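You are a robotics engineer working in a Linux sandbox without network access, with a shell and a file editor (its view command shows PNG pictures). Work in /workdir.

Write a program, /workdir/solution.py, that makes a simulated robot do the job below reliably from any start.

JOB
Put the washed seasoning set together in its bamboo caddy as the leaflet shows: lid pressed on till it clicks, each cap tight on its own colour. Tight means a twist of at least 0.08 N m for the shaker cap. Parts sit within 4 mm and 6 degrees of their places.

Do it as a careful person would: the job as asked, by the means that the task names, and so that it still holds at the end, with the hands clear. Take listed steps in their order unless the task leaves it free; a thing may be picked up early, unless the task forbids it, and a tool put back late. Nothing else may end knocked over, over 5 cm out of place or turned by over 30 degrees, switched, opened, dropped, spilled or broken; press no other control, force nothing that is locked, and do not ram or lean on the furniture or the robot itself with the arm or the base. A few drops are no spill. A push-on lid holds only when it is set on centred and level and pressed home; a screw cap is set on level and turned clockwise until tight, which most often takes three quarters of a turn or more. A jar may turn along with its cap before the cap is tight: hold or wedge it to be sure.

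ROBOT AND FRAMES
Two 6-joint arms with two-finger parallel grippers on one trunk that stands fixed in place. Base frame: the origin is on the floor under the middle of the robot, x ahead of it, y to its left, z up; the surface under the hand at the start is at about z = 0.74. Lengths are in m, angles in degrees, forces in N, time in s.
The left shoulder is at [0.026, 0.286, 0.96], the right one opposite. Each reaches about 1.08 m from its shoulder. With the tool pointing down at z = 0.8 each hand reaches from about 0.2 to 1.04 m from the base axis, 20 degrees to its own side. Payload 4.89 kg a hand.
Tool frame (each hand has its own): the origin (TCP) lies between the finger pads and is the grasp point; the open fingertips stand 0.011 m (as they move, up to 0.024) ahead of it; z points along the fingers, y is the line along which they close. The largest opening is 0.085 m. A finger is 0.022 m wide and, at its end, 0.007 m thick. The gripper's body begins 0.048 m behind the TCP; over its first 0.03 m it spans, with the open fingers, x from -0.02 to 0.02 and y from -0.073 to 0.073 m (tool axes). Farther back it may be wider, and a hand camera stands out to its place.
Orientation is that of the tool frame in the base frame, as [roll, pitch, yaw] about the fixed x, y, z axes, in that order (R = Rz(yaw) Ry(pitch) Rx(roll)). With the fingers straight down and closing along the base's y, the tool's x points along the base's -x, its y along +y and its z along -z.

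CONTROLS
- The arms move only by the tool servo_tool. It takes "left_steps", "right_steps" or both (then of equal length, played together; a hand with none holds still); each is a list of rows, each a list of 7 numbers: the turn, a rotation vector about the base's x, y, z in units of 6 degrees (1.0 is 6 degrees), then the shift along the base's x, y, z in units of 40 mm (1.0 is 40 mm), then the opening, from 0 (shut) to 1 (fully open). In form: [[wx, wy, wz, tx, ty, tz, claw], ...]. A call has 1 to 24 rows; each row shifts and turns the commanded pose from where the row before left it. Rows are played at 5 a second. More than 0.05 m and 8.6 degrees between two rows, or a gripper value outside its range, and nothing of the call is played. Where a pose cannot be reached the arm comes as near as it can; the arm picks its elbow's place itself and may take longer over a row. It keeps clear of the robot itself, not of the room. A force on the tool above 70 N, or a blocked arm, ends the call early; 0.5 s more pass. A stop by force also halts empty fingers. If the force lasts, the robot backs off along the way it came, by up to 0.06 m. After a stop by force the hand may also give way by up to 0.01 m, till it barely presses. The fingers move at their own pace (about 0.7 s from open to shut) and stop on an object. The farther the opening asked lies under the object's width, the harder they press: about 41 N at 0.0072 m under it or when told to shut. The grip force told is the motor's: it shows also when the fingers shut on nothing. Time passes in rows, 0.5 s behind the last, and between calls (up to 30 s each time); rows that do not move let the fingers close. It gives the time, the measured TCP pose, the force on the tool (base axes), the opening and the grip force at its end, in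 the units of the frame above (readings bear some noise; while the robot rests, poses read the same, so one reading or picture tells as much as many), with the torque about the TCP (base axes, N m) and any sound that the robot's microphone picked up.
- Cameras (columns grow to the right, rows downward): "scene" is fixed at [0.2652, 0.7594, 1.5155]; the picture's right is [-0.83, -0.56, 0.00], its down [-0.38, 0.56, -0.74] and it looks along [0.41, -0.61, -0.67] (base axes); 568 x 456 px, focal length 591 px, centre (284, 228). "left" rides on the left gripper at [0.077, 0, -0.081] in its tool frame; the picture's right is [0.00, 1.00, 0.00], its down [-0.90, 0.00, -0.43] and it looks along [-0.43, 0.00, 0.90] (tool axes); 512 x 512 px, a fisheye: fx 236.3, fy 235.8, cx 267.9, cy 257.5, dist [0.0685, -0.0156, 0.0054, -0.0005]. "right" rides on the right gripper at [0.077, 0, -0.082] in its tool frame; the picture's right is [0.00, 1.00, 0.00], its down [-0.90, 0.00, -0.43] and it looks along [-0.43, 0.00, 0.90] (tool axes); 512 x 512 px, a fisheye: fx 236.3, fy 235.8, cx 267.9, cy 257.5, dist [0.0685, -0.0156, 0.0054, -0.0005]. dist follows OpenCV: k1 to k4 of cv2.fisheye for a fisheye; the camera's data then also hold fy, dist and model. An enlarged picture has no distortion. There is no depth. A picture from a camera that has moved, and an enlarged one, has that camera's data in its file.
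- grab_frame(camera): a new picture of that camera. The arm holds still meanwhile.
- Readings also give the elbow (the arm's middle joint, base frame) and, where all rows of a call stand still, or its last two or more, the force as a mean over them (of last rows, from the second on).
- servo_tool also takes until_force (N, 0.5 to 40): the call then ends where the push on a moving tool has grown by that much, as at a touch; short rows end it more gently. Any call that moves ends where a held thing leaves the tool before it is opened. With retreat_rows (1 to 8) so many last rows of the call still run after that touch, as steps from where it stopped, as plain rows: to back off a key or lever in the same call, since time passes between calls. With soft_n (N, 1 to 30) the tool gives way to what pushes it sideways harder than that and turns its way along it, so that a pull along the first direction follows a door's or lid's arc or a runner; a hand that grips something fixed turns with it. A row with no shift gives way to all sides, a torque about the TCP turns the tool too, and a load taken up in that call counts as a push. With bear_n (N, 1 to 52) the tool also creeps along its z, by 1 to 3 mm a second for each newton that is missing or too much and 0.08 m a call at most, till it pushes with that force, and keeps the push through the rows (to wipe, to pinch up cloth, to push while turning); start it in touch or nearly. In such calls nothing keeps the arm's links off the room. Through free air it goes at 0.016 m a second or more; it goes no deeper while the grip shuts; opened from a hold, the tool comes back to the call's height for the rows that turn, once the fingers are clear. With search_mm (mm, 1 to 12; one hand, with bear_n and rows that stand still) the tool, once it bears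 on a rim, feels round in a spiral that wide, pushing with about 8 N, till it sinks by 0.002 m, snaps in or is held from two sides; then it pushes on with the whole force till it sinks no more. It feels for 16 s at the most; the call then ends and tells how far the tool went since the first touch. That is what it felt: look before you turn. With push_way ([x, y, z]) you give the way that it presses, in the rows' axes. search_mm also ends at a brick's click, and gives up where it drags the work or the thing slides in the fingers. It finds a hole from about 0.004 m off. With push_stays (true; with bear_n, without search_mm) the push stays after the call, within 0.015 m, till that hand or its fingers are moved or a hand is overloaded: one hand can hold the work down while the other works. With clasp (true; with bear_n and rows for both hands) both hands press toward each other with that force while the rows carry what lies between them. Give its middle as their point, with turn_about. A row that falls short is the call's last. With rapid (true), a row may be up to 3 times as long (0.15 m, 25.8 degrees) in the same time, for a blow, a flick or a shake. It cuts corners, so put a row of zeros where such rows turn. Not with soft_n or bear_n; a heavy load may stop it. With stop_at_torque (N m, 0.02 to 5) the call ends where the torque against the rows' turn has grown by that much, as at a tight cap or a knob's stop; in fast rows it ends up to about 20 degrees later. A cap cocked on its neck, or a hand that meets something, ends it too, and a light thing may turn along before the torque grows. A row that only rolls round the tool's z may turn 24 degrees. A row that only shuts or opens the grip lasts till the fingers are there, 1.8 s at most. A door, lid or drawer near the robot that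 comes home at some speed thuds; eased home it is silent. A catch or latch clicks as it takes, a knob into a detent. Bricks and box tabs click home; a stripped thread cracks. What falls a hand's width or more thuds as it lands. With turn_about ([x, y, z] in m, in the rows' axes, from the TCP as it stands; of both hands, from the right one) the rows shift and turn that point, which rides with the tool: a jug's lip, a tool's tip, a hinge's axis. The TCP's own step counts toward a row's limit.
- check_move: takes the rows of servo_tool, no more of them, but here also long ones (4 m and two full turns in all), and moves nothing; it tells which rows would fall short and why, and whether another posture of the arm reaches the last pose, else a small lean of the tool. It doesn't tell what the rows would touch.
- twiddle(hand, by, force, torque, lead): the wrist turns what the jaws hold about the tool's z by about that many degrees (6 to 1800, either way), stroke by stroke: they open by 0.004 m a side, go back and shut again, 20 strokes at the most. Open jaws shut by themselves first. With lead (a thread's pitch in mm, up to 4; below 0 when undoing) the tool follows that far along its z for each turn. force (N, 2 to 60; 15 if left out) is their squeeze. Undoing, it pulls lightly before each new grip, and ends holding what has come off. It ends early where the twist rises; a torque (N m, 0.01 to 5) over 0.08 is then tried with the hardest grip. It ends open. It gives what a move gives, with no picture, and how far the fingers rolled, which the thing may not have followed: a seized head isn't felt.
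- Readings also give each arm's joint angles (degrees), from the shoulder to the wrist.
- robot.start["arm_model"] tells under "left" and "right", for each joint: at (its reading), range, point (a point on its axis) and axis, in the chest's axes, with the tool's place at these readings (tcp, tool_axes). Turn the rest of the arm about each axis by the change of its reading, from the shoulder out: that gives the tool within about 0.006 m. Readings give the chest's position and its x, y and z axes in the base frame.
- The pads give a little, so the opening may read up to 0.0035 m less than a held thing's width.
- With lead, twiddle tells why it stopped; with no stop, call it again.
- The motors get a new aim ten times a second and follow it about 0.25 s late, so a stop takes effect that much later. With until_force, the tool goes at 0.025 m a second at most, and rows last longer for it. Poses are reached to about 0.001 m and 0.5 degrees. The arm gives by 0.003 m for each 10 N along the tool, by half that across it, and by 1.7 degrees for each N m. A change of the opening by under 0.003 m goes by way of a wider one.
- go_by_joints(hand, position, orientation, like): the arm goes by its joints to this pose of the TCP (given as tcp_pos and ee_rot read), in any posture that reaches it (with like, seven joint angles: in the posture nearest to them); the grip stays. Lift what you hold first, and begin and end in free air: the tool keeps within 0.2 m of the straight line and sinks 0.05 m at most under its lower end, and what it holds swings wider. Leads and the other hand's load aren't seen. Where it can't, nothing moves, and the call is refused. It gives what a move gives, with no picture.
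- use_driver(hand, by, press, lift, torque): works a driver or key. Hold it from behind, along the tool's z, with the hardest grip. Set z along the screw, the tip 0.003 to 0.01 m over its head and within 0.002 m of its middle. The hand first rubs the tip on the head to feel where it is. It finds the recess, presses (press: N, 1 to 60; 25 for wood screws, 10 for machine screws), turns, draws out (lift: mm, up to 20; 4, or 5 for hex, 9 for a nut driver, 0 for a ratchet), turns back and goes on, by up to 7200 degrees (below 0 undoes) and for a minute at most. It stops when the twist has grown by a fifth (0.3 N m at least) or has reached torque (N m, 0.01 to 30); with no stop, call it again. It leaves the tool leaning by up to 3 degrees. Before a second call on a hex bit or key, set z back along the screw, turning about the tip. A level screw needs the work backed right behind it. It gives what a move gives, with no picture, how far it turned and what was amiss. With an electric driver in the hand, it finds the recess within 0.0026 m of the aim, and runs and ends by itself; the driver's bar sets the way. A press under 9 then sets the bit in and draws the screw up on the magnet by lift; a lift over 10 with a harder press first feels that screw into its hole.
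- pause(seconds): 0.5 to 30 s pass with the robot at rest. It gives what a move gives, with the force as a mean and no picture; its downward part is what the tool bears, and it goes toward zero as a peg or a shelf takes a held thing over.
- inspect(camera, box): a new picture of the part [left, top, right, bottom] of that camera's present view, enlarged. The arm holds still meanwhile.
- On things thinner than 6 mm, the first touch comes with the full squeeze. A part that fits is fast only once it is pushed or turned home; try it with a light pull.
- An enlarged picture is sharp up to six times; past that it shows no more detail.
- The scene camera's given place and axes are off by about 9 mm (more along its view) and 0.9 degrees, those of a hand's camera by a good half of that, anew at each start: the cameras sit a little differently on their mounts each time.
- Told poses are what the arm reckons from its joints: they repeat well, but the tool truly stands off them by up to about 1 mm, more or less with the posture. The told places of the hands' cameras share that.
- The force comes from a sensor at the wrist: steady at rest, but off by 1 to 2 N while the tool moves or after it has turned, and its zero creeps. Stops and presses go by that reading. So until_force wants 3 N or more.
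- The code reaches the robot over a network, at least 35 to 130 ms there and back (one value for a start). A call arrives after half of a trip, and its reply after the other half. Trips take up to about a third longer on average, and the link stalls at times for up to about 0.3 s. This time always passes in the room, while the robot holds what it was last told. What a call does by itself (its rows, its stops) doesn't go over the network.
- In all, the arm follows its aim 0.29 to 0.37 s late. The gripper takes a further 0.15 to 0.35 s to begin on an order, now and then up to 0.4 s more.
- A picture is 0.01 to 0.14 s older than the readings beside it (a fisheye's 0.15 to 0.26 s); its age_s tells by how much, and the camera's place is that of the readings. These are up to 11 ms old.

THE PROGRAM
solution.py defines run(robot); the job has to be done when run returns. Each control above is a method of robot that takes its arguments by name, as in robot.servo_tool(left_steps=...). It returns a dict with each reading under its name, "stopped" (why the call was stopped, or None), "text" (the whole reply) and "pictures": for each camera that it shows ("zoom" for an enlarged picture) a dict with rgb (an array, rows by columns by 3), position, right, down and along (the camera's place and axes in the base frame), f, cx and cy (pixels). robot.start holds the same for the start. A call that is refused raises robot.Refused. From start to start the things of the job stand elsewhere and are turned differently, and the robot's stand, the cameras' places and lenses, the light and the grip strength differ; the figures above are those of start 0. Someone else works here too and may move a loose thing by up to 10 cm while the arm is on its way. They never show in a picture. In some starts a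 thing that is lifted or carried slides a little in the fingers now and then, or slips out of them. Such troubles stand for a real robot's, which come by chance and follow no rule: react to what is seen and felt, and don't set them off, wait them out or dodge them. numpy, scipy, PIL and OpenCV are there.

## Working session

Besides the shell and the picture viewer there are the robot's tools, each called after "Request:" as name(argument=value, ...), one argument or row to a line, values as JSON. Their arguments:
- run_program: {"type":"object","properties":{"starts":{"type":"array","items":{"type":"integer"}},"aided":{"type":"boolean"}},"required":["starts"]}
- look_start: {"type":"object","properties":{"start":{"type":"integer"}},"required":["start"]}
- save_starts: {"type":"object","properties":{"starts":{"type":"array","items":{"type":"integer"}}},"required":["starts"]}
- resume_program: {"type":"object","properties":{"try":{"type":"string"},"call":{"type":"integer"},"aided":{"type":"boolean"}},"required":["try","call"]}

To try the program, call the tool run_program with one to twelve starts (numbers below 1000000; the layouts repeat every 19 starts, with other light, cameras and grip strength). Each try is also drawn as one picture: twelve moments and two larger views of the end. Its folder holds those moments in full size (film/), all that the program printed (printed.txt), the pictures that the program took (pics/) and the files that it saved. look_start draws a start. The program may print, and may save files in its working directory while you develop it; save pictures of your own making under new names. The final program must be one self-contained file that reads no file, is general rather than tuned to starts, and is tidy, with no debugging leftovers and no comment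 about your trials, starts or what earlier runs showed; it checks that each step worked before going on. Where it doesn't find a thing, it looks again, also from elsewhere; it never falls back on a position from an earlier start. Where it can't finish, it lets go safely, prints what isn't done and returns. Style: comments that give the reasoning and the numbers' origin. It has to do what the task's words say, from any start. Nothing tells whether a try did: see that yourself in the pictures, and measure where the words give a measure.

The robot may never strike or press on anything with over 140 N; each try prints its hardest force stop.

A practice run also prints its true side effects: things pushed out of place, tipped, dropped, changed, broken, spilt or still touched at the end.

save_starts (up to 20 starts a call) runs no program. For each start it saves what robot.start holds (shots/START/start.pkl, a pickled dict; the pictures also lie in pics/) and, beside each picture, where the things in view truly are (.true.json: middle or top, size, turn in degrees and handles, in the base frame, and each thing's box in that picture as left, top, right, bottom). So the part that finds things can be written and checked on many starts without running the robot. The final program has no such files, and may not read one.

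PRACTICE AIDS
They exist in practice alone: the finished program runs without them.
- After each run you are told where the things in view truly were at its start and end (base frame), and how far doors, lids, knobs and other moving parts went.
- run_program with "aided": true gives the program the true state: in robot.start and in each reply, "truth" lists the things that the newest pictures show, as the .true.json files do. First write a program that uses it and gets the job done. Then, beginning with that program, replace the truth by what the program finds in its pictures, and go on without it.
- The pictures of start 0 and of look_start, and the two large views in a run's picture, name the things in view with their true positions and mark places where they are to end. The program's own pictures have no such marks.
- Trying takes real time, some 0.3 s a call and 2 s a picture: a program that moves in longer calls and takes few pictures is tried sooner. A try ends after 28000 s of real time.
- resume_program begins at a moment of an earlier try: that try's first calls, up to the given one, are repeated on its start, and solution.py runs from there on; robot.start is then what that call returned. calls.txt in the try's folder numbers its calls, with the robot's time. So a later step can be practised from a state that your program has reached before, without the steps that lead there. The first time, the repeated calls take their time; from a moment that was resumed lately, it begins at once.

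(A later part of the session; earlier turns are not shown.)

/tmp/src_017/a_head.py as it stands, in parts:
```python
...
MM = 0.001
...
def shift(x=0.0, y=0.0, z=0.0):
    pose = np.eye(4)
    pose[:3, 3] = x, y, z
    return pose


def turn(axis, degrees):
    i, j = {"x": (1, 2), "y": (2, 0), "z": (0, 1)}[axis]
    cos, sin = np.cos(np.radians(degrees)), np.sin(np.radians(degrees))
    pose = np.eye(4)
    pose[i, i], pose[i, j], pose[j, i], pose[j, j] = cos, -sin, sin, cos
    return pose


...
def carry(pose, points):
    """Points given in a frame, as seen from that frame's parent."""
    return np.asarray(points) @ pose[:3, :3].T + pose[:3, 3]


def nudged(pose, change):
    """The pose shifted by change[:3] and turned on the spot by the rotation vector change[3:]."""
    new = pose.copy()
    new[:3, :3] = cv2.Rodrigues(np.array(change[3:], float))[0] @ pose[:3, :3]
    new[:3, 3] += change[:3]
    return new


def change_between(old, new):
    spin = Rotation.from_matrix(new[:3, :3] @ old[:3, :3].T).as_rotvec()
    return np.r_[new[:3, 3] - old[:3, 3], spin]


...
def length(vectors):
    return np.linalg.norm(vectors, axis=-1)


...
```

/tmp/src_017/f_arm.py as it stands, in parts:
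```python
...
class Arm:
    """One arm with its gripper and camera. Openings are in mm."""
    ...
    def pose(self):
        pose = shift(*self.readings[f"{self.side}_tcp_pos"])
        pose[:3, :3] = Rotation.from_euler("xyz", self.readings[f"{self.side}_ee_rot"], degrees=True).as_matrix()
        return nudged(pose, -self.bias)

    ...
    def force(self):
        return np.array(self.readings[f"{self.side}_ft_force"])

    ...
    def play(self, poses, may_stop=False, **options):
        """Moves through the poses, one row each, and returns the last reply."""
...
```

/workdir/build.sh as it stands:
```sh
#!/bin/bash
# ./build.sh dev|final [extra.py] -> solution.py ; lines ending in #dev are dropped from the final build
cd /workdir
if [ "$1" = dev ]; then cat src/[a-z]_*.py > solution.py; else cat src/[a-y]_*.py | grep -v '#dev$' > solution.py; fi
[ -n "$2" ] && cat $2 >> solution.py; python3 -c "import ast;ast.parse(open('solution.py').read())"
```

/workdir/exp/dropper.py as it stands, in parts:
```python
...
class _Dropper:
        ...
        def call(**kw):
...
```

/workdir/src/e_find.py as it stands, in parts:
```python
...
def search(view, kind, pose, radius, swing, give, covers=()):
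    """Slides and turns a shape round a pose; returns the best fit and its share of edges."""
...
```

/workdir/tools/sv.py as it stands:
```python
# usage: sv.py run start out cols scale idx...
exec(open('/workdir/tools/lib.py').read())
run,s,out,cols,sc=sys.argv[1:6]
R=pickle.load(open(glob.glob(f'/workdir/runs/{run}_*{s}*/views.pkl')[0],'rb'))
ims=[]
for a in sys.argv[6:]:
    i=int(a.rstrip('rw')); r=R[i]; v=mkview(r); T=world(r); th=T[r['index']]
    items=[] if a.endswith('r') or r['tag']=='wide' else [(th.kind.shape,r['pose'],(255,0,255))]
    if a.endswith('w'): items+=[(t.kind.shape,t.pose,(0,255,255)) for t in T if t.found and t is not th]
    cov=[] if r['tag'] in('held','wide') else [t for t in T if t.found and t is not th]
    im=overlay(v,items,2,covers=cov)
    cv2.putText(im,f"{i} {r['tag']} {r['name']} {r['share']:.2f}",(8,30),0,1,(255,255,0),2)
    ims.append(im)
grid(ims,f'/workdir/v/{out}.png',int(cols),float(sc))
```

```bash
cd /workdir; ls exp runs | head -150 | tr '\n' ' '; grep -l -i "pull" exp/*.py; cat exp/base.py | head -80; cat exp/curve.py
```

```text
exp: base.py bases.py bundle.py bundle2.py caddyfit.py cal11.py curve.py dettest.py dropdata.py dropper.py dropplan.py dropstat.py dropview.py dropview2.py e1.py e2.py e3.py e4.py geo.pkl geo.py grain.py plantest.py refit.py replan.py s1.py seeds.py side.py t1.py t2.py t3.py tumble.py wellend.py x_cal.py  runs: 002_start1 003_start0 004_start0 005_start0 006_start0 007_start0 008_start0 009_start19 009_start20 009_start27 009_start28 009_start29 009_start34 009_start35 009_start36 010_start38 010_start39 010_start53 010_start55 011_start38 011_start39 011_start53 011_start55 012_start38 012_start39 012_start53 012_start56 013_start38 013_start40 013_start41 013_start42 013_start43 013_start44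 013_start46 013_start53 014_start42 014_start44 014_start45 014_start47 014_start48 014_start49 014_start50 014_start51 014_start52 014_start54 014_start55 014_start57 015_start900 015_start901 015_start902 015_start903 015_start904 015_start905 015_start906 015_start907 015_start908 015_start909 016_start910 016_start911 016_start912 016_start913 016_start914 016_start915 016_start916 016_start917 017_start918 017_start919 017_start920 017_start921 017_start922 017_start923 017_start924 017_start925 017_start926 017_start927 017_start928 017_start929 018_start922 019_start58 019_start59 019_start60 019_start61 019_start62 019_start63 019_start64 019_start65 019_start66 019_start67 019_start68 019_start69 exp/bundle.py
exp/caddyfit.py
exp/geo.py
import numpy as np, pickle, time, cv2
from scipy.spatial.transform import Rotation as Rot
def rz(a): return Rot.from_euler('z',a,degrees=True).as_matrix()
def ry(a): return Rot.from_euler('y',a,degrees=True).as_matrix()
def rx(a): return Rot.from_euler('x',a,degrees=True).as_matrix()
DOWN=np.diag([-1.,1,-1])
def down(yaw): return rz(yaw)@DOWN
def tip(w):
    s=(w/2-0.0055)/0.0575
    return 0.011+0.0575*np.sqrt(1-s*s)-0.044
def project(p,X):
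    X=np.atleast_2d(X)-p['position']
    x,y,z=X@p['right'],X@p['down'],X@p['along']
    if p.get('model')=='fisheye':
        r=np.hypot(x,y)+1e-12; t=np.arctan2(r,z); k=p['dist']
        td=t*(1+k[0]*t**2+k[1]*t**4+k[2]*t**6+k[3]*t**8)
        return np.c_[p['cx']+p['f']*td*x/r,p['cy']+p['fy']*td*y/r]
    return np.c_[p['cx']+p['f']*x/z,p['cy']+p['f']*y/z]
class X:
    def __init__(s,robot):
        s.r=robot; s.st=dict(robot.start); s.claw={h:min(1.,s.st[h+'_opening']/0.085) if s.st[h+'_grip_force']<3 else 0. for h in('left','right')}; s.log=[]
        s.mount={}; s.cmd={h:s.pose(h) for h in('left','right')}
        for h in('left','right'):
            p=robot.start['pictures'][h] if h in robot.start.get('pictures',{}) else robot.grab_frame(camera=h)['pictures'][h]
            P,R=s.pose(h)
            s.mount[h]=(R.T@(p['position']-P),R.T@np.c_[p['right'],p['down'],p['along']],{k:p[k] for k in('f','fy','cx','cy','dist','model')})
    def pose(s,h): return np.array(s.st[h+'_tcp_pos']),Rot.from_euler('xyz',s.st[h+'_ee_rot'],degrees=True).as_matrix()
    def upd(s,r):
        s.st.update({k:v for k,v in r.items() if k!='pictures'}); return r
    def move(s,h,pos=None,R=None,w=None,step=0.04,hold=0,**kw):
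        P0,R0=s.cmd[h]
        pos=P0 if pos is None else np.array(pos,float); R=R0 if R is None else R
        if w is not None: s.claw[h]=w/0.085
        rv=Rot.from_matrix(R@R0.T).as_rotvec(degrees=True); d=pos-P0
        n=int(max(1,np.ceil(np.linalg.norm(d)/step),np.ceil(np.linalg.norm(rv)/8)))
        rows=[[*map(float,rv/n/6),*map(float,d/n/0.04),float(s.claw[h])]]*n+[[0]*6+[float(s.claw[h])]]*hold
        for i in range(0,len(rows),24):
            r=s.upd(s.r.servo_tool(**{h+'_steps':rows[i:i+24]},**kw))
            if r['stopped']:
                print('STOP',r['stopped']); s.cmd[h]=s.pose(h); return r
        s.cmd[h]=(pos,R)
        return r
    def cam(s,h):
        P,R=s.pose(h); m=s.mount[h]; A=R@m[1]
        return dict(m[2],position=P+R@m[0],right=A[:,0],down=A[:,1],along=A[:,2])
    def rec(s,h,r,key,tag):
        p=r['pictures'][key]; p={k:p[k] for k in p.keys()}
        p['rgb']=np.array(p['rgb'])
        s.log.append(dict(tag=tag,hand=h,pic=p,st={k:v for k,v in s.st.items() if k not in('pictures','arm_model')},truth=r.get('truth'),text=r['text']))
    def grab(s,h,tag=''):
        s.rec(h,s.r.grab_frame(camera=h),h,tag)
    def zoom(s,h,c,rad,tag=''):
        cam=s.cam(h) if h!='scene' else s.r.start['pictures']['scene']
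        uv=project(cam,np.array(c,float))[0]; px=cam['f']*np.arctan(rad/np.linalg.norm(np.array(c)-cam['position']))
        H,W=(456,568) if h=='scene' else (512,512)
        box=[max(0,uv[0]-px),max(0,uv[1]-px),min(W,uv[0]+px),min(H,uv[1]+px)]
        s.rec(h,s.r.inspect(camera=h,box=[int(round(b)) for b in box]),'zoom',tag); s.log[-1]['box']=box
    def aim(s,h,c,dist,yaw,tilt,off=0):
        # camera at dist from c, looking 'tilt' degrees off vertical; off: degrees by which the target lies above the optical axis
        R=rz(yaw)@ry(-(tilt-25.5+off))@DOWN
        d=rz(yaw)@ry(-tilt)@np.array([0,0,-1.])
        return s.move(h,np.array(c)-d*dist-R@s.mount[h][0],R)
    def save(s,name='log.pkl'): pickle.dump(s.log,open(name,'wb'))


def _run(robot):
    arm = Arm.__new__(Arm)
    arm.robot, arm.side, arm.readings, arm.bias, arm.claw = robot, "left", dict(robot.start), np.zeros(6), 0.0
    arm.drawn_in = lambda p: p
    arm.aim = first = arm.pose
    c = first[:3, 3]
    def ang(): return round(495 - yaw_of(arm.pose @ inverse(first)), 1)
    def go(step, n, **kw): return arm.play([swung(arm.aim, c, -step * k) for k in range(1, n + 1)], may_stop=True, **kw)["stopped"]
    def scan(step, n, limit):
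        out = []
        for _ in range(n):
            go(step, 1); arm.call("pause", seconds=0.5); out.append(f"{ang()}:{arm.twist}")
            if abs(arm.twist) > limit: break
        print(*out)
    go(2.5, 9)
    scan(1, 35, 0.4)
    scan(-1, 28, 9)
    for step in (1.25, 0.8):
        stops = 0
        while stops < 2:
            s = go(step, 24, stop_at_torque=0.15); stops += bool(s); print("t", step, ang(), bool(s), arm.twist)
        go(-2, 1); arm.set_claw(47); arm.call("pause", seconds=10); print("open", arm.twist); arm.set_claw(0)
        scan(-1, 24, 9)
```

```bash
cd /workdir; cat > exp/pull.py <<'EOF'


def _run(robot):
    arm = Arm.__new__(Arm)
    arm.robot, arm.side, arm.readings, arm.bias, arm.claw = robot, "left", dict(robot.start), np.zeros(6), 0.0
    arm.drawn_in = lambda p: p
    arm.aim = first = arm.pose
    out = []
    for k in range(14):
        r = arm.play([shift(z=(0.5 if k < 8 else 1.5) * MM) @ arm.aim]); r2 = arm.call("pause", seconds=0.5)
        out.append(f"{(arm.pose[2,3])*1000:.1f}:{arm.force[2]}" + ("H" if "heard" in r["text"] + r2["text"] else ""))
    print(*out)
EOF
./build.sh dev exp/pull.py
```

```text
(no output)
```

Request:
resume_program(
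  try="019_start67",
  call=308,
)

```text
start 67: the program ran to its end; ended at 551 s after 28 calls; force stops 0; side effects: sb lid is still touched; picture: runs/020_start67/film.png
truly, at the start (base frame, m): clear tub middle [0.864, 0.399, 0.776], turned -91.0 degrees; dipper well middle [0.931, 0.013, 0.763], turned 25.0 degrees; corner cup middle [0.931, -0.074, 0.765], turned -163.0 degrees; corner cup middle [0.752, -0.315, 0.765], turned -90.0 degrees; corner cup middle [0.806, -0.208, 0.765], turned -162.0 degrees; corner cup middle [0.687, -0.182, 0.765], turned 46.0 degrees; little dipper middle [0.653, 0.214, 0.77], turned -170.0 degrees; seal frame middle [0.687, 0.413, 0.745], turned 2.0 degrees; chilli shaker middle [0.562, -0.271, 0.78], turned 35.0 degrees; cumin shaker middle [0.568, -0.065, 0.78], turned -105.0 degrees; peppercorn shaker middle [0.616, 0.098, 0.78], turned -89.0 degrees; tub lid middle [0.659, 0.626, 0.756], turned -142.0 degrees; shaker cap middle [0.773, -0.093, 0.748], turned 42.0 degrees; shaker cap middle [0.933, -0.318, 0.748], turned 178.0 degrees; shaker cap middle [0.593, 0.184, 0.748], turned 18.0 degrees; bamboo caddy middle [0.79, 0.147, 0.752], turned -90.0 degrees
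truly, at the end (base frame, m): clear tub middle [0.791, 0.185, 0.796], turned -90.0 degrees; dipper well middle [0.791, 0.185, 0.787], turned -90.0 degrees; corner cup middle [0.758, 0.152, 0.789], turned 179.0 degrees; corner cup middle [0.823, 0.152, 0.789], turned -90.0 degrees; corner cup middle [0.758, 0.218, 0.789], turned 90.0 degrees; corner cup middle [0.824, 0.218, 0.789], turned 0.0 degrees; little dipper middle [0.79, 0.184, 0.8], turned -90.0 degrees; seal frame middle [0.79, 0.185, 0.831], turned 0.0 degrees; chilli shaker middle [0.562, -0.271, 0.78], turned 35.0 degrees; cumin shaker middle [0.568, -0.065, 0.78], turned -105.0 degrees; peppercorn shaker middle [0.616, 0.098, 0.78], turned -89.0 degrees; tub lid middle [0.79, 0.185, 0.847], turned 180.0 degrees; shaker cap middle [0.773, -0.093, 0.748], turned 42.0 degrees; shaker cap middle [0.933, -0.318, 0.748], turned 178.0 degrees; shaker cap middle [0.593, 0.184, 0.748], turned 18.0 degrees; bamboo caddy middle [0.79, 0.147, 0.752], turned -90.0 degrees
852.9:0.5 852.9:0.1 853.6:-0.1 854.5:0.0 854.5:-0.1 855.3:0.0 856.0:-0.1 856.0:-0.1 857.7:-3.9 859.2:-4.0 860.6:-3.8 862.5:-4.2 863.3:-4.1 865.2:-3.9
```

Request:
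resume_program(
  try="019_start63",
  call=261,
)

```text
start 63: the program ran to its end; ended at 461 s after 28 calls; force stops 0; side effects: sb lid is still touched; picture: runs/021_start63/film.png
truly, at the start (base frame, m): clear tub middle [0.872, 0.402, 0.776], turned -86.0 degrees; dipper well middle [0.66, 0.546, 0.763], turned -168.0 degrees; corner cup middle [0.815, -0.039, 0.765], turned -119.0 degrees; corner cup middle [0.92, -0.053, 0.765], turned -101.0 degrees; corner cup middle [0.693, -0.141, 0.765], turned -41.0 degrees; corner cup middle [0.963, -0.192, 0.765], turned 40.0 degrees; little dipper middle [0.613, 0.264, 0.77], turned 177.0 degrees; seal frame middle [0.654, 0.38, 0.745], turned -101.0 degrees; chilli shaker middle [0.799, -0.203, 0.78], turned -100.0 degrees; cumin shaker middle [0.754, -0.299, 0.78], turned -22.0 degrees; peppercorn shaker middle [0.685, -0.253, 0.78], turned -106.0 degrees; tub lid middle [0.823, 0.614, 0.756], turned -31.0 degrees; shaker cap middle [0.641, -0.038, 0.748], turned -153.0 degrees; shaker cap middle [0.574, -0.041, 0.748], turned -125.0 degrees; shaker cap middle [0.579, 0.158, 0.748], turned -157.0 degrees; bamboo caddy middle [0.79, 0.147, 0.752], turned -90.0 degrees
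truly, at the end (base frame, m): clear tub middle [0.791, 0.185, 0.795], turned -91.0 degrees; dipper well middle [0.79, 0.185, 0.786], turned 179.0 degrees; corner cup middle [0.758, 0.151, 0.788], turned 179.0 degrees; corner cup middle [0.823, 0.152, 0.788], turned -90.0 degrees; corner cup middle [0.824, 0.218, 0.789], turned -1.0 degrees; corner cup middle [0.757, 0.219, 0.789], turned 89.0 degrees; little dipper middle [0.791, 0.185, 0.799], turned -90.0 degrees; seal frame middle [0.79, 0.184, 0.83], turned -91.0 degrees; chilli shaker middle [0.799, -0.203, 0.78], turned -100.0 degrees; cumin shaker middle [0.754, -0.299, 0.78], turned -22.0 degrees; peppercorn shaker middle [0.685, -0.253, 0.78], turned -106.0 degrees; tub lid middle [0.791, 0.184, 0.845], turned -91.0 degrees; shaker cap middle [0.641, -0.038, 0.748], turned -153.0 degrees; shaker cap middle [0.574, -0.041, 0.748], turned -125.0 degrees; shaker cap middle [0.579, 0.158, 0.748], turned -157.0 degrees; bamboo caddy middle [0.79, 0.148, 0.752], turned -90.0 degrees
854.2:-0.1 854.4:-3.2 854.4:-2.8 855.3:-4.1 855.3:-4.2 855.7:-3.8 856.4:-4.1 856.4:-4.1 858.2:-3.5 860.2:-4.4 861.4:-4.1 863.2:-3.4 864.1:-3.8 865.6:-4.2
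```

```bash
cd /workdir; grep -n -A62 "PLAN tub" runs/019_start64/log.txt | cut -c1-150 | grep -v "held dipper well 0.[89]" | head -64; echo; grep -n -A22 "PLAN dipper [lr]" runs/019_start59/log.txt | cut -c1-150;  grep -n -B8 -A12 "\[223 " runs/019_start59/log.txt | cut -c1-150
```

```text
53:[104 195s] PLAN tub left 0 2.7 True 1
54-[110 207s]   v44 meas tub 0.79  [ 1.   0.1  0.3 -0.  -0.   0.2]
55-[113 212s] grip 2.7 36.5 [0.2 0.6 2. ]
56-[117 219s]   v45 held tub 0.87  [-0.4  0.6 -0.5 -0.2 -0.1 -0.2]
57-[118 219s]   v46 meas caddy 0.90  [ 0.4 -0.2  0.3 -0.  -0.   0.2]
58-[120 223s] down 0 True [ 0.1  0.3  0.7  0.1 -0.1 -0.1] [0.7 0.2 0.9]
59-[124 228s]   v47 meas tub 0.79  [-0.1  0.5  0.4  0.   0.3 -0.2]
60-[124 228s] PLAN dipper well left 0 29.5 True 0
61-[128 233s]   v48 meas dipper well 0.94  [ 0.7  1.   0.3 -0.   0.  -0. ]
62-[131 238s] grip 29.3 40.7 [ 0.  -0.6  0.9]
64-[136 244s]   v50 meas tub 0.86  [ 0.   0.   0.1 -0.  -0.   0. ]
65-[138 250s] down 0 True [ 0.2 -0.3  4.2 -0.2 -0.1  0. ] [-0.1  0.  -0.6]
67-[141 252s] down 1 True [-0.7 -0.3  4.4  0.3  0.3  0.1] [-0.4  0.  -0.3]
69-[144 255s] down 2 True [ 0.4 -0.2  5.5 -0.3 -0.3  0.1] [-0.2  0.4  0.7]
71-[147 257s] down 3 True [-0.7 -0.1  5.   0.3  0.1  0.1] [0.9 0.  0.5]
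73-[150 259s] down 4 True [ 0.6 -0.   4.5 -0.3  0.2 -0.4] [0.3 0.1 0.2]
75-[153 262s] down 5 True [-0.8  0.6  5.4  0.2 -0.3  0.1] [-0.4  0.   0.3]
77-[156 264s] down 6 True [ 0.4 -0.5  5.6  0.2  0.2  0.1] [ 0.2  0.  -0.1]
79-[159 267s] down 7 True [ 0.1  0.6  5.3 -0.1 -0.2  0.1] [0.  0.3 0.5]
81-[162 269s] down 8 True [-0.6 -1.   5.6 -0.2 -0.1  0.1] [ 0.  -0.3  0. ]
83-[165 271s] down 9 True [0.4 0.2 4.9 0.4 0.3 0.1] [ 0.4  0.  -0.2]
85-[168 274s] down 10 True [ 0.1  0.8  6.5 -0.1 -0.1 -0.4] [-0.4 -0.1  1. ]
87-[171 276s] down 11 True [-0.3 -0.6  5.1 -0.2 -0.1  0.1] [0.  0.1 0.5]
89-[172 276s] TROUBLE the dipper well does not go down to its place
90-[174 280s] PLAN dipper well left 0 29.5 True 21
92-[179 284s]   v64 meas tub 0.89  [-0.8  0.8  0.1 -0.   0.   0.2]
93-[181 290s] down 0 True [ 0.6 -0.1  1.1 -0.   0.2  0.3] [ 0.4  0.2 -0.2]
94-[185 295s]   v65 meas dipper well 0.91  [ 0.5  0.1  1.7 -0.1  0.1 -0. ]
95-[185 295s] PLAN corner cup right 0 3 True 1
96-[191 306s]   v66 meas corner cup 0.95  [-1.1 -1.4  0.   0.  -0.1 -0.3]
97-[194 312s] grip 2.7 35.5 [ 0.  -0.1 -0.3]
98-[198 318s]   v67 held corner cup 0.95  [-0.1 -0.  -0.4  0.2 -0.4  0. ]
99-[199 318s]   v68 meas tub 0.96  [-0.7  0.2 -0.4  0.   0.  -0.3]
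100-[201 324s] down 0 True [ 1.1  0.3  0.5 -0.  -0.2  0.2] [ 0.1 -0.5  1.3]
101-[205 329s]   v69 meas corner cup 0.93  [ 0.8  0.6  0.   0.3 -0.3  0.3]
102-[205 329s] PLAN corner cup right 0 3 True 1
103-[210 337s]   v70 meas corner cup 0.95  [ 1.2 -0.7 -0.  -0.  -0.1  0.2]
104-[213 342s] grip 2.7 35.0 [0.2 0.1 0.2]
105-[217 349s]   v71 held corner cup 0.91  [-0.2  0.6 -0.2 -0.2 -0.2  0.2]
106-[218 349s]   v72 meas tub 0.84  [ 0.8  0.2  0.2 -0.  -0.1 -0.4]
107-[220 355s] down 0 True [ 0.3  0.4  0.4  0.1  0.2 -0.2] [-0.1 -0.1  0.4]
108-[224 360s]   v73 meas corner cup 0.87  [ 0.5  0.7 -0.1  0.2 -0.3 -0.3]
109-[224 360s] PLAN corner cup right 0 3 True 2
110-[228 365s]   v74 meas corner cup 0.94  [-0.1 -0.2  0.3  0.  -0.1 -0.1]
111-[231 370s] grip 2.7 35.7 [0.  0.3 0.5]
112-[235 377s]   v75 held corner cup 0.93  [-0.1  0.1 -0.5  0.  -0.4  0.2]
113-[236 377s]   v76 meas tub 0.86  [ 0.1 -0.2 -0.7  0.2  0.   0.3]
114-[238 384s] down 0 True [ 0.   0.3  0.7 -0.   0.1 -0.1] [-0.3 -0.1  0.9]
115-[242 388s]   v77 meas corner cup 0.91  [ 0.4  0.4 -0.4  0.3 -0.3 -0.1]

106:[236 395s] PLAN dipper left 0 3.2 True 12
107-[243 408s]   v75 meas dipper 0.94  [ 3.3 -1.2  0.  -0.   0.  -0.1]
108-[246 413s] grip 3.1 26.4 [ 0.  -0.3  0.2]
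109-[250 420s]   v76 held dipper 0.90  [ 0.1  0.2 -0.3 -0.2 -0.  -0.1]
110-[251 420s]   v77 meas dipper well 0.87  [ 1.9 -0.1  0.1  0.   0.  -1.4]
111-[253 426s] down 0 True [ 0.1  0.1 -0.   0.4  0.1  0.3] [ 0.  -0.6  0.2]
112-[257 430s]   v78 meas dipper 0.92  [-0.1 -0.2  0.4 -0.  -0.2  0.8]
113-[257 430s] PLAN seal frame left 0 10 True 3
114-[261 435s]   v79 meas seal frame 0.86  [ 0.7  0.5  0.3 -0.1  0.  -0. ]
115-[264 439s] grip 9.6 30.7 [ 0.2  0.2 -0.2]
116-[268 445s]   v80 held seal frame 0.97  [ 0.3  0.7  0.4  0.1 -0.   0.1]
117-[269 445s]   v81 meas tub 0.89  [-0.9 -0.4  0.1 -0.  -0.   0.5]
118-[271 448s] down 0 True [ 0.6  0.2 -0.3 -0.2  0.1  0. ] [ 0.6 -1.2  0.1]
119-[275 453s]   v82 meas seal frame 0.85  [ 0.9  0.7  0.2 -0.2 -0.   0.2]
120-[275 453s] PLAN lid left 0 28 True 0
121-[279 458s]   v83 meas lid 0.98  [ 0.1  0.5  0.1 -0.   0.  -0. ]
122-[282 463s] grip 27.6 30.5 [-0.1  0.1 -0.2]
123-[286 470s]   v84 held lid 0.85 F [ 0.   0.6 -0.  -0.2  0.1  0. ]
124-[287 470s]   v85 meas seal frame 0.92  [-0.  -0.2  0.1 -0.  -0.   0. ]
125-[289 473s] down 0 True [-0.3 -0.4  1.3  0.2  0.   0.2] [-0.4  0.3  1. ]
126-[289 473s] slid -0.4
127-[290 476s]    ! servo_tool ['heard: snap']
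128-[290 476s] press 26 [0.84238532 0.03486638 0.8534887 ] [-5.9  0.1 26.1]
90-[206 356s]   v66 meas corner cup 0.84  [ 0.4  0.2  0.1  0.1 -0.  -0.1]
91-[206 356s] PLAN corner cup right 0 3 True 2
92-[210 361s]   v67 meas corner cup 0.94  [ 1.4  0.8  0.3  0.  -0.   0.1]
93-[213 366s] grip 2.8 26.0 [-0.6 -0.5  0.3]
94-[217 374s]   v68 held corner cup 0.87  [ 0.2  0.2 -0.9  0.1 -0.2  0. ]
95-[218 374s]   v69 meas tub 0.61  [ 1.5  0.9 -0.4  0.  -0.  -0.6]
96-[220 378s] down 0 True [-0.5  0.2 46.5  0.1 -0.1  0.1] [-0.7 -0.1  0.1]
97-[221 378s]   v70 held corner cup 0.86  [-0.  -0.2 -0.2  0.2 -0.1  0.1]
98:[223 381s] down 1 True [ 0.3 -0.5 42.4 -0.2 -0.2  0.1] [-0.3  0.7  1.4]
99-[224 381s]   v71 held corner cup 0.85  [0. 0. 0. 0. 0. 0.]
100-[226 383s] down 2 True [ 0.2  0.6 46.5 -0.1  0.3  0.1] [-0.1  0.  -0.3]
101-[227 383s]   v72 held corner cup 0.85  [-0.  -0.1 -0.1  0.1 -0.   0. ]
102-[229 386s] down 3 True [ 0.1 -0.4 46.3  0.3  0.  -0.4] [ 0.4 -0.3 -0.6]
103-[230 386s]   v73 held corner cup 0.87  [-0.  0. -0.  0. -0. -0.]
104-[232 390s] down 4 True [ 0.4  0.3  1.  -0.3 -0.3  0.1] [ 0.1 -0.9  1.8]
105-[236 395s]   v74 meas corner cup 0.91  [-0.9 -0.1  0.3 -0.1 -0.1  0.1]
106-[236 395s] PLAN dipper left 0 3.2 True 12
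107-[243 408s]   v75 meas dipper 0.94  [ 3.3 -1.2  0.  -0.   0.  -0.1]
108-[246 413s] grip 3.1 26.4 [ 0.  -0.3  0.2]
109-[250 420s]   v76 held dipper 0.90  [ 0.1  0.2 -0.3 -0.2 -0.  -0.1]
110-[251 420s]   v77 meas dipper well 0.87  [ 1.9 -0.1  0.1  0.   0.  -1.4]
```

```bash
cd /workdir; cat > /tmp/hops.py <<'EOF'
import re,glob,collections
st=collections.defaultdict(list)
for f in sorted(glob.glob('runs/01[3-9]*/log.txt')):
    name=None;cur=[]
    def flush():
        if cur: st[name].append((f.split('/')[1].replace('_start',':'),list(cur)))
        cur.clear()
    for l in open(f):
        m=re.search(r'PLAN (.*) (left|right) (\S+) \S+ (True|False)',l)
        if m:
            flush(); name=re.sub('green |yellow |red ','',m[1]) if m[4]=='True' else 'table'
        m=re.search(r'down (\d+) (\w+) \[(.*?)\]',l)
        if m: cur.append(float(m[3].split()[2]))
    flush()
for n,v in st.items():
    print(n,len(v),sum(len(c)>1 for _,c in v),[(r,c) for r,c in v if len(c)>1])
print([c[0] for _,c in st['dipper well']])
EOF
python3 /tmp/hops.py
```

```text
tub 59 0 []
dipper well 55 21 [('013:41', [4.8, 0.9]), ('013:43', [4.6, 0.8]), ('013:53', [4.1, 0.8]), ('014:44', [4.2, 0.6]), ('014:45', [4.8, 0.4]), ('014:48', [4.6, 0.3]), ('014:50', [4.5, 0.7]), ('014:51', [4.4, 0.7]), ('015:903', [4.6, 0.4]), ('015:907', [4.6, 1.0]), ('016:912', [5.0, 0.6]), ('017:918', [4.5, 0.5]), ('017:919', [4.3, 0.6]), ('017:920', [4.8, 1.0]), ('017:921', [3.7, 0.3]), ('017:928', [4.0, 0.8]), ('019:58', [4.1, 0.6]), ('019:63', [4.5, 0.6]), ('019:64', [4.2, 4.4, 5.5, 5.0, 4.5, 5.4, 5.6, 5.3, 5.6, 4.9, 6.5, 5.1]), ('019:66', [3.9, 0.9]), ('019:68', [3.7, 0.3])]
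corner cup 204 15 [('014:47', [41.5, 45.9, 0.9]), ('014:47', [45.7, 1.1]), ('014:48', [41.9, 0.5]), ('014:48', [46.1, 45.6, 0.7]), ('014:49', [41.8, 0.7]), ('014:51', [42.2, 0.9]), ('014:55', [46.5, 1.3]), ('014:57', [46.1, 0.9]), ('015:904', [41.4, 0.5]), ('016:915', [63.9, 43.1, 1.0]), ('017:918', [41.8, 0.5]), ('017:919', [42.2, 0.8]), ('017:925', [42.0, 0.4]), ('017:929', [46.0, 0.7]), ('019:59', [46.5, 42.4, 46.5, 46.3, 1.0])]
dipper 47 1 [('017:919', [40.0, 40.2, 40.4, 40.3, 40.3, 0.6])]
seal frame 45 0 []
lid 46 1 [('016:917', [7.3, 3.9])]
shaker 126 3 [('013:43', [12.6, 0.1]), ('013:53', [12.7, -0.5]), ('017:928', [13.9, 0.5])]
cap 126 13 [('013:43', [11.5, 4.8]), ('014:50', [10.0, 4.3]), ('014:51', [11.0, 4.8]), ('016:913', [10.1, 4.6]), ('016:917', [11.2, 11.2, 4.4]), ('017:920', [10.3, 10.9, 12.1, 4.3]), ('017:924', [10.8, 4.9]), ('017:927', [10.3, 4.7]), ('017:929', [10.0, 4.7]), ('019:63', [11.2, 10.5, 4.8]), ('019:65', [11.1, 4.3]), ('019:65', [11.3, 4.9]), ('019:69', [11.0, 10.7, 4.6])]
table 63 0 []
[1.4, 0.7, 4.8, 4.6, 0.6, 4.1, 0.7, 4.2, 4.8, 0.5, 4.6, 0.4, 4.5, 4.4, 0.8, 0.6, 0.3, 0.5, 0.7, 4.6, 0.5, 0.7, 0.3, 4.6, 0.6, 5.0, 0.7, 0.4, 0.5, 0.7, 4.5, 4.3, 4.8, 3.7, 0.4, 0.6, 0.8, 0.5, 0.7, 0.5, 4.0, 0.6, 4.1, 0.5, 0.5, 0.4, 0.7, 4.5, 4.2, 1.1, 0.6, 3.9, 0.1, 3.7, 0.7]
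```

```bash
cd /workdir; sed -n 60,94p runs/019_start64/log.txt | grep held | cut -c1-100; python3 tools/sv.py 019 64 w64 3 1 50 64 65 50r 64r 65r
```

```text
[135 244s]   v49 held dipper well 0.90  [ 0.4 -0.1 -0.6  0.   0.  -0.1]
[139 250s]   v51 held dipper well 0.92  [ 0.1  0.  -0.2  0.  -0.  -0. ]
[142 252s]   v52 held dipper well 0.88  [ 0.   0.  -0.1  0.  -0.1 -0. ]
[145 255s]   v53 held dipper well 0.92  [ 0.   0.  -0.1  0.   0.  -0. ]
[148 257s]   v54 held dipper well 0.91  [ 0. -0.  0.  0.  0. -0.]
[151 259s]   v55 held dipper well 0.89  [-0.  0. -0. -0. -0.  0.]
[154 262s]   v56 held dipper well 0.90  [ 0.  0. -0.  0.  0. -0.]
[157 264s]   v57 held dipper well 0.91  [ 0. -0.  0. -0.  0.  0.]
[160 267s]   v58 held dipper well 0.92  [-0.  0. -0.  0. -0.  0.]
[163 269s]   v59 held dipper well 0.91  [-0. -0.  0. -0.  0.  0.]
[166 271s]   v60 held dipper well 0.90  [ 0.  0. -0.  0. -0.  0.]
[169 274s]   v61 held dipper well 0.91  [ 0.  0. -0. -0.  0.  0.]
[172 276s]   v62 held dipper well 0.90  [-0.  -0.   0.  -0.   0.   0.1]
[178 284s]   v63 held dipper well 0.89  [ 0. -0. -0.  0. -0. -0.]
```

View /workdir/v/w64.png

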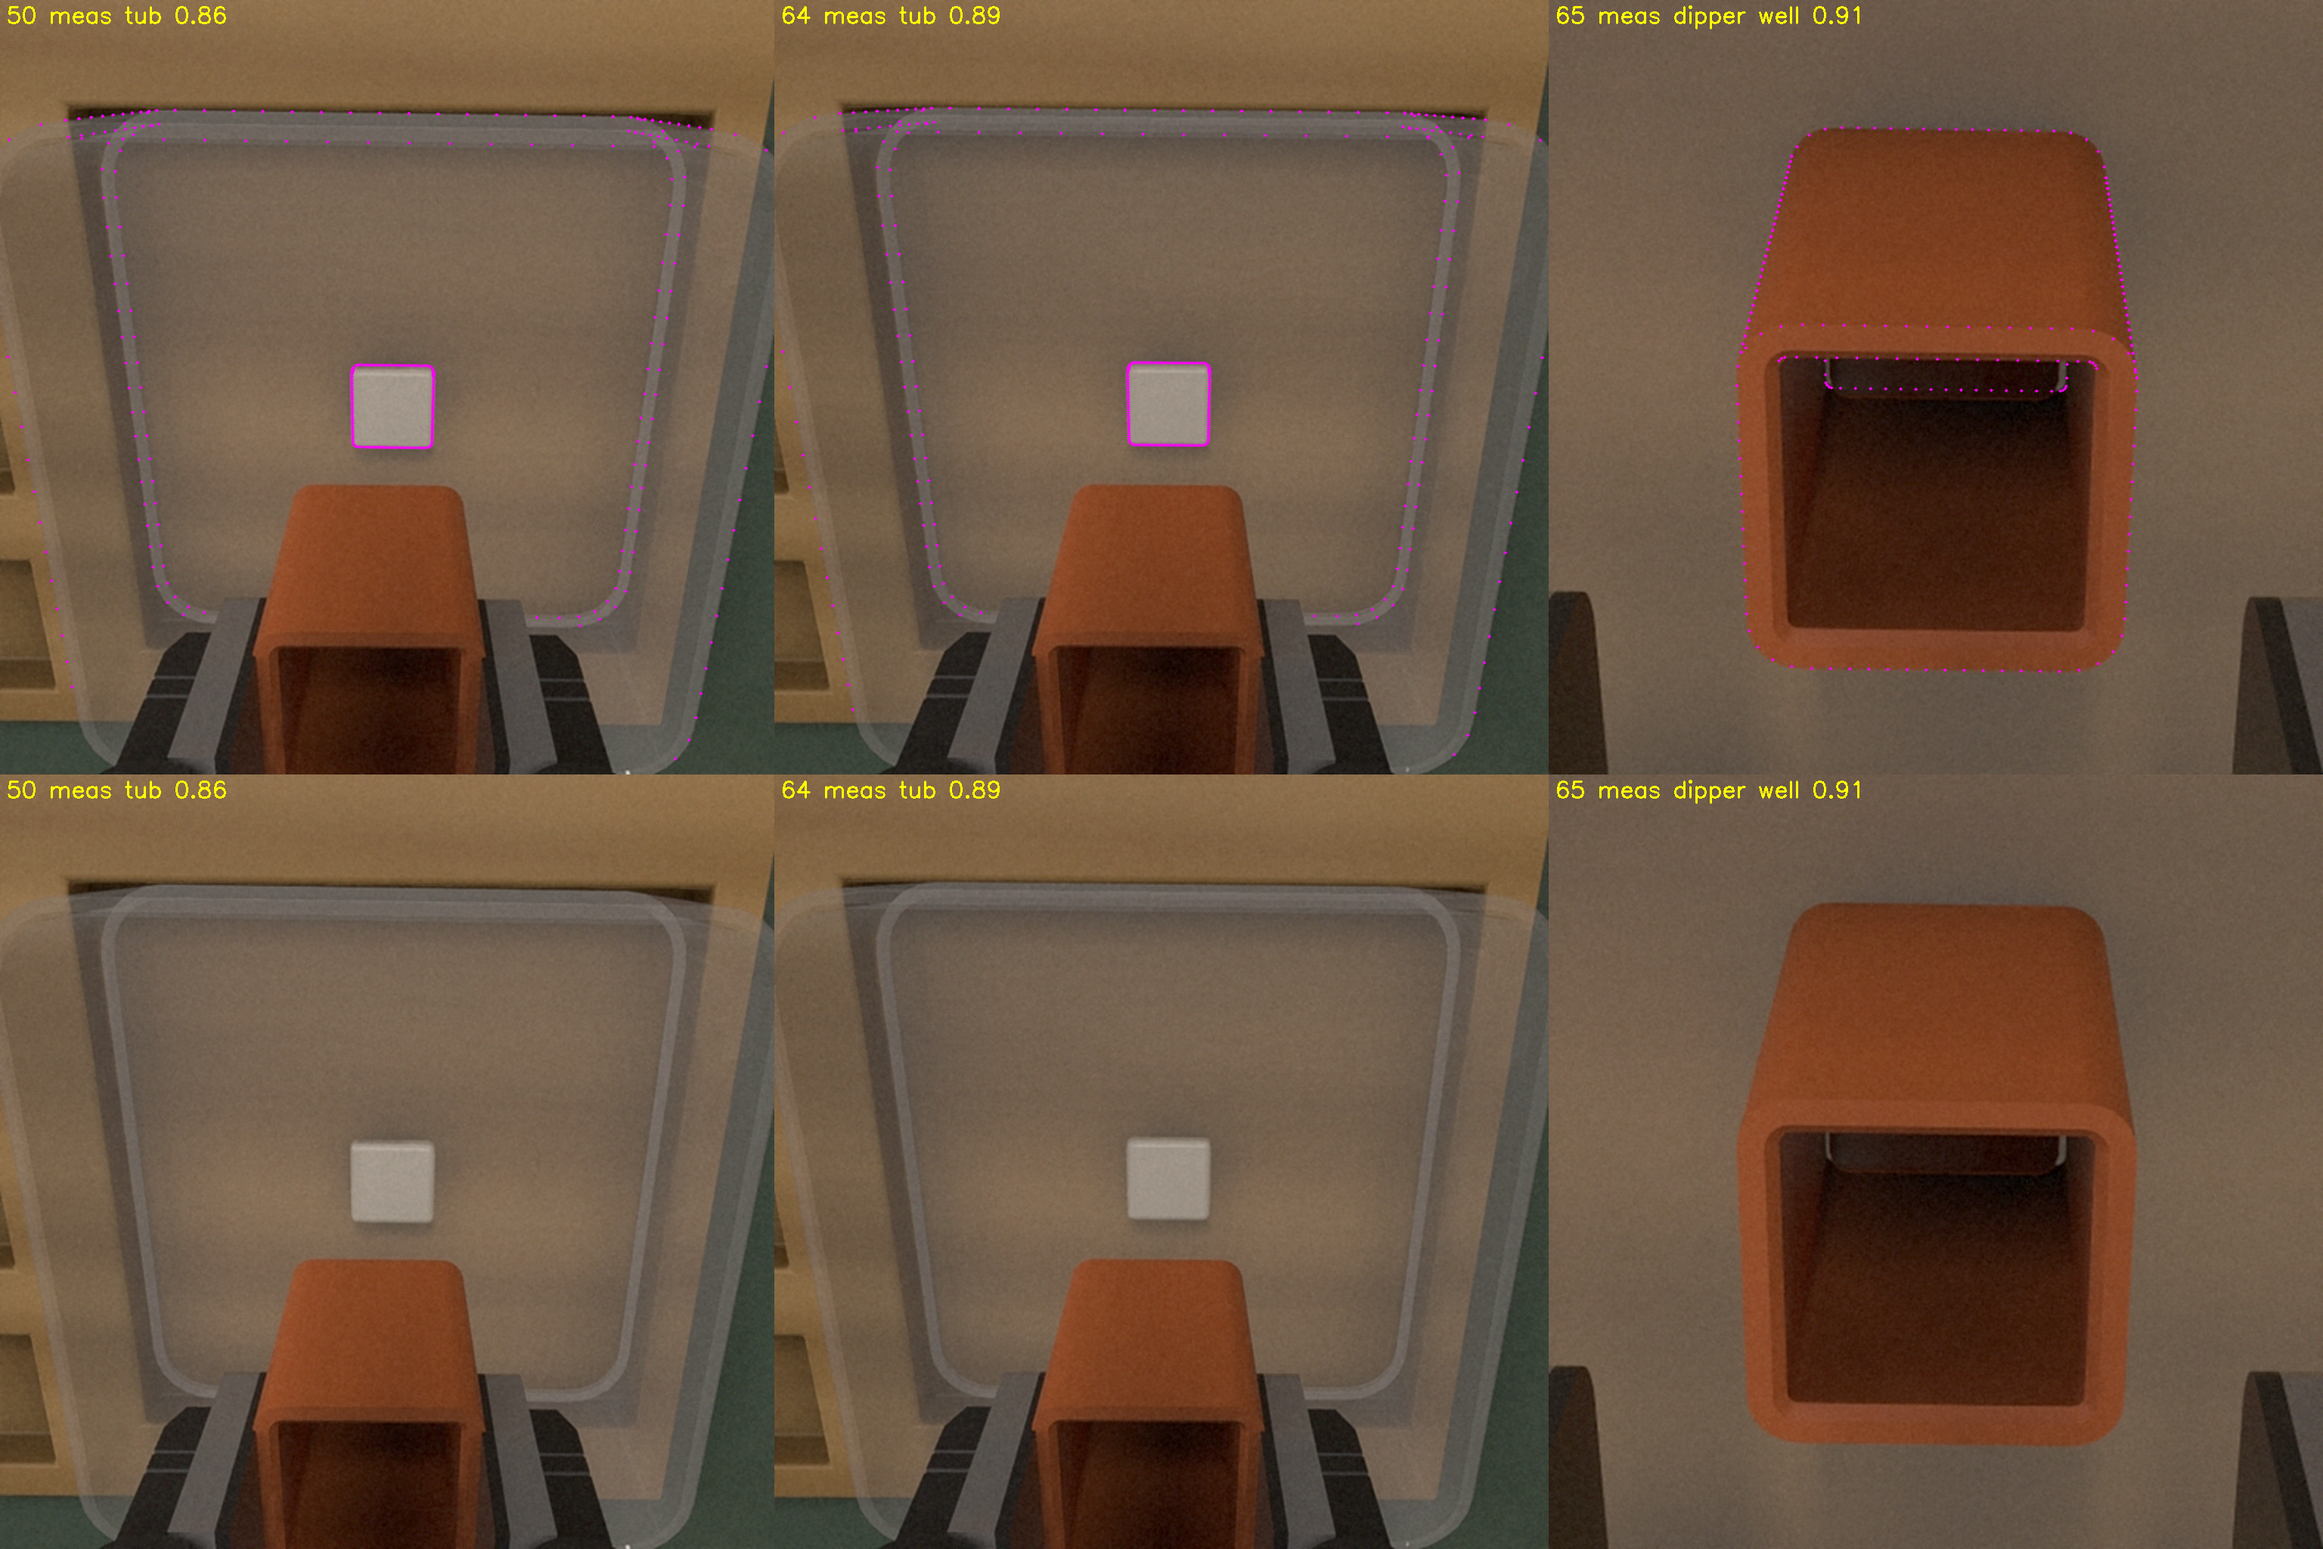

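```bash
cd /workdir; cat > exp/pushon.py <<'EOF'


def _run(robot):
    arm = Arm.__new__(Arm)
    arm.robot, arm.side, arm.readings, arm.bias, arm.claw = robot, "left", dict(robot.start), np.zeros(6), 0.0
    arm.drawn_in = lambda p: p
    arm.aim = arm.pose
    goal = shift(-0.2 * MM, 0.3 * MM, -4.2 * MM) @ arm.pose
    def feel(to, force):
        n = int(np.ceil(length(to[:3, 3] - arm.aim[:3, 3]) / (4 * MM)))
        c = change_between(arm.aim, to)
        arm.play([nudged(arm.aim, c * k / n) for k in range(1, n + 1)], may_stop=True, until_force=force)
        return ((arm.pose - goal)[:3, 3] / MM).round(1)
    for hop in range(14):
        g = shift(*carry(turn("z", 137.5 * hop), [0.65 * MM * np.sqrt(hop), 0, 0])) @ goal
        arm.play([shift(z=0.012) @ arm.aim, shift(z=0.011) @ g])
        out = [feel(shift(z=-8 * MM) @ g, 4)]
        for force in (4, 7, 10) if hop % 2 else (7, 10):
            if out[-1][2] < 2.5: break
            out.append(feel(shift(z=-0.012) @ arm.aim, force))
        print(hop, *out)
EOF
./build.sh dev exp/pushon.py
```

```text
(no output)
```

Request:
resume_program(
  try="019_start64",
  call=138,
)

```text
start 64: the program ran to its end; ended at 316 s after 51 calls; force stops 0; side effects: sb well is still touched; picture: runs/022_start64/film.png
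truly, at the start (base frame, m): clear tub middle [0.86, 0.205, 0.776], turned -94.0 degrees; dipper well middle [0.636, -0.098, 0.763], turned -100.0 degrees; corner cup middle [0.917, -0.235, 0.765], turned 76.0 degrees; corner cup middle [0.581, -0.485, 0.765], turned -68.0 degrees; corner cup middle [0.741, -0.236, 0.765], turned 91.0 degrees; corner cup middle [0.709, -0.351, 0.765], turned 107.0 degrees; little dipper middle [0.79, -0.319, 0.77], turned 82.0 degrees; seal frame middle [0.649, 0.161, 0.745], turned -91.0 degrees; chilli shaker middle [0.781, -0.484, 0.78], turned 171.0 degrees; cumin shaker middle [0.8, -0.385, 0.78], turned 164.0 degrees; peppercorn shaker middle [0.897, -0.382, 0.78], turned 133.0 degrees; tub lid middle [0.774, 0.438, 0.756], turned -133.0 degrees; shaker cap middle [0.601, -0.308, 0.748], turned -33.0 degrees; shaker cap middle [0.65, -0.025, 0.748], turned -32.0 degrees; shaker cap middle [0.568, -0.124, 0.748], turned 136.0 degrees; bamboo caddy middle [0.79, -0.053, 0.752], turned -90.0 degrees
truly, at the end (base frame, m): clear tub middle [0.79, -0.017, 0.784], turned -90.0 degrees; dipper well middle [0.791, -0.017, 0.78], turned -90.0 degrees; corner cup middle [0.917, -0.235, 0.765], turned 76.0 degrees; corner cup middle [0.581, -0.485, 0.765], turned -68.0 degrees; corner cup middle [0.741, -0.236, 0.765], turned 91.0 degrees; corner cup middle [0.709, -0.351, 0.765], turned 107.0 degrees; little dipper middle [0.79, -0.319, 0.77], turned 82.0 degrees; seal frame middle [0.649, 0.161, 0.745], turned -91.0 degrees; chilli shaker middle [0.781, -0.484, 0.78], turned 171.0 degrees; cumin shaker middle [0.8, -0.385, 0.78], turned 164.0 degrees; peppercorn shaker middle [0.897, -0.382, 0.78], turned 133.0 degrees;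 tub lid middle [0.774, 0.438, 0.756], turned -133.0 degrees; shaker cap middle [0.601, -0.308, 0.748], turned -33.0 degrees; shaker cap middle [0.65, -0.025, 0.748], turned -32.0 degrees; shaker cap middle [0.568, -0.124, 0.748], turned 136.0 degrees; bamboo caddy middle [0.79, -0.053, 0.752], turned -90.0 degrees
0 [-0.5 -0.1  0.7]
1 [-0.5  0.7  0.9]
2 [ 0.1 -1.   5.3] [ 0.2 -0.8  4.2] [ 0.3 -1.   1. ]
3 [0.3 0.4 4.6] [0.3 0.4 0.6]
4 [-1.   0.5  0.9]
5 [ 0.9 -0.7  5.7] [ 0.8 -0.7  5.5] [ 0.6 -0.5  5.3] [ 0.6 -0.6  5. ]
6 [0.2 1.1 0.8]
7 [-1.1 -1.6  5.6] [-0.7 -1.   5.1] [-0.6 -1.2  4.9] [-0.5 -1.1  5. ]
8 [ 1.1 -0.   5.2] [ 1. -0.  5.] [ 0.6 -0.5  4.1]
9 [-0.8  0.5  5.3] [-1.3  0.7  5.2] [-1.3  0.9  0.6]
10 [ 0.5 -1.   6.1] [ 0.9 -0.9  5.8] [ 0.8 -1.   5.3]
11 [0.9 1.8 5.2] [0.8 1.7 5. ] [0.4 1.3 4.2] [0.6 1.1 0.8]
12 [-1.  -0.5  5.4] [-1.4 -0.5  4.1] [-1.3 -0.4  0.7]
13 [ 0.9 -1.   5.9] [ 1.3 -1.1  5.8] [ 1.2 -1.   5.8] [ 1.5 -1.2  5.5]
```

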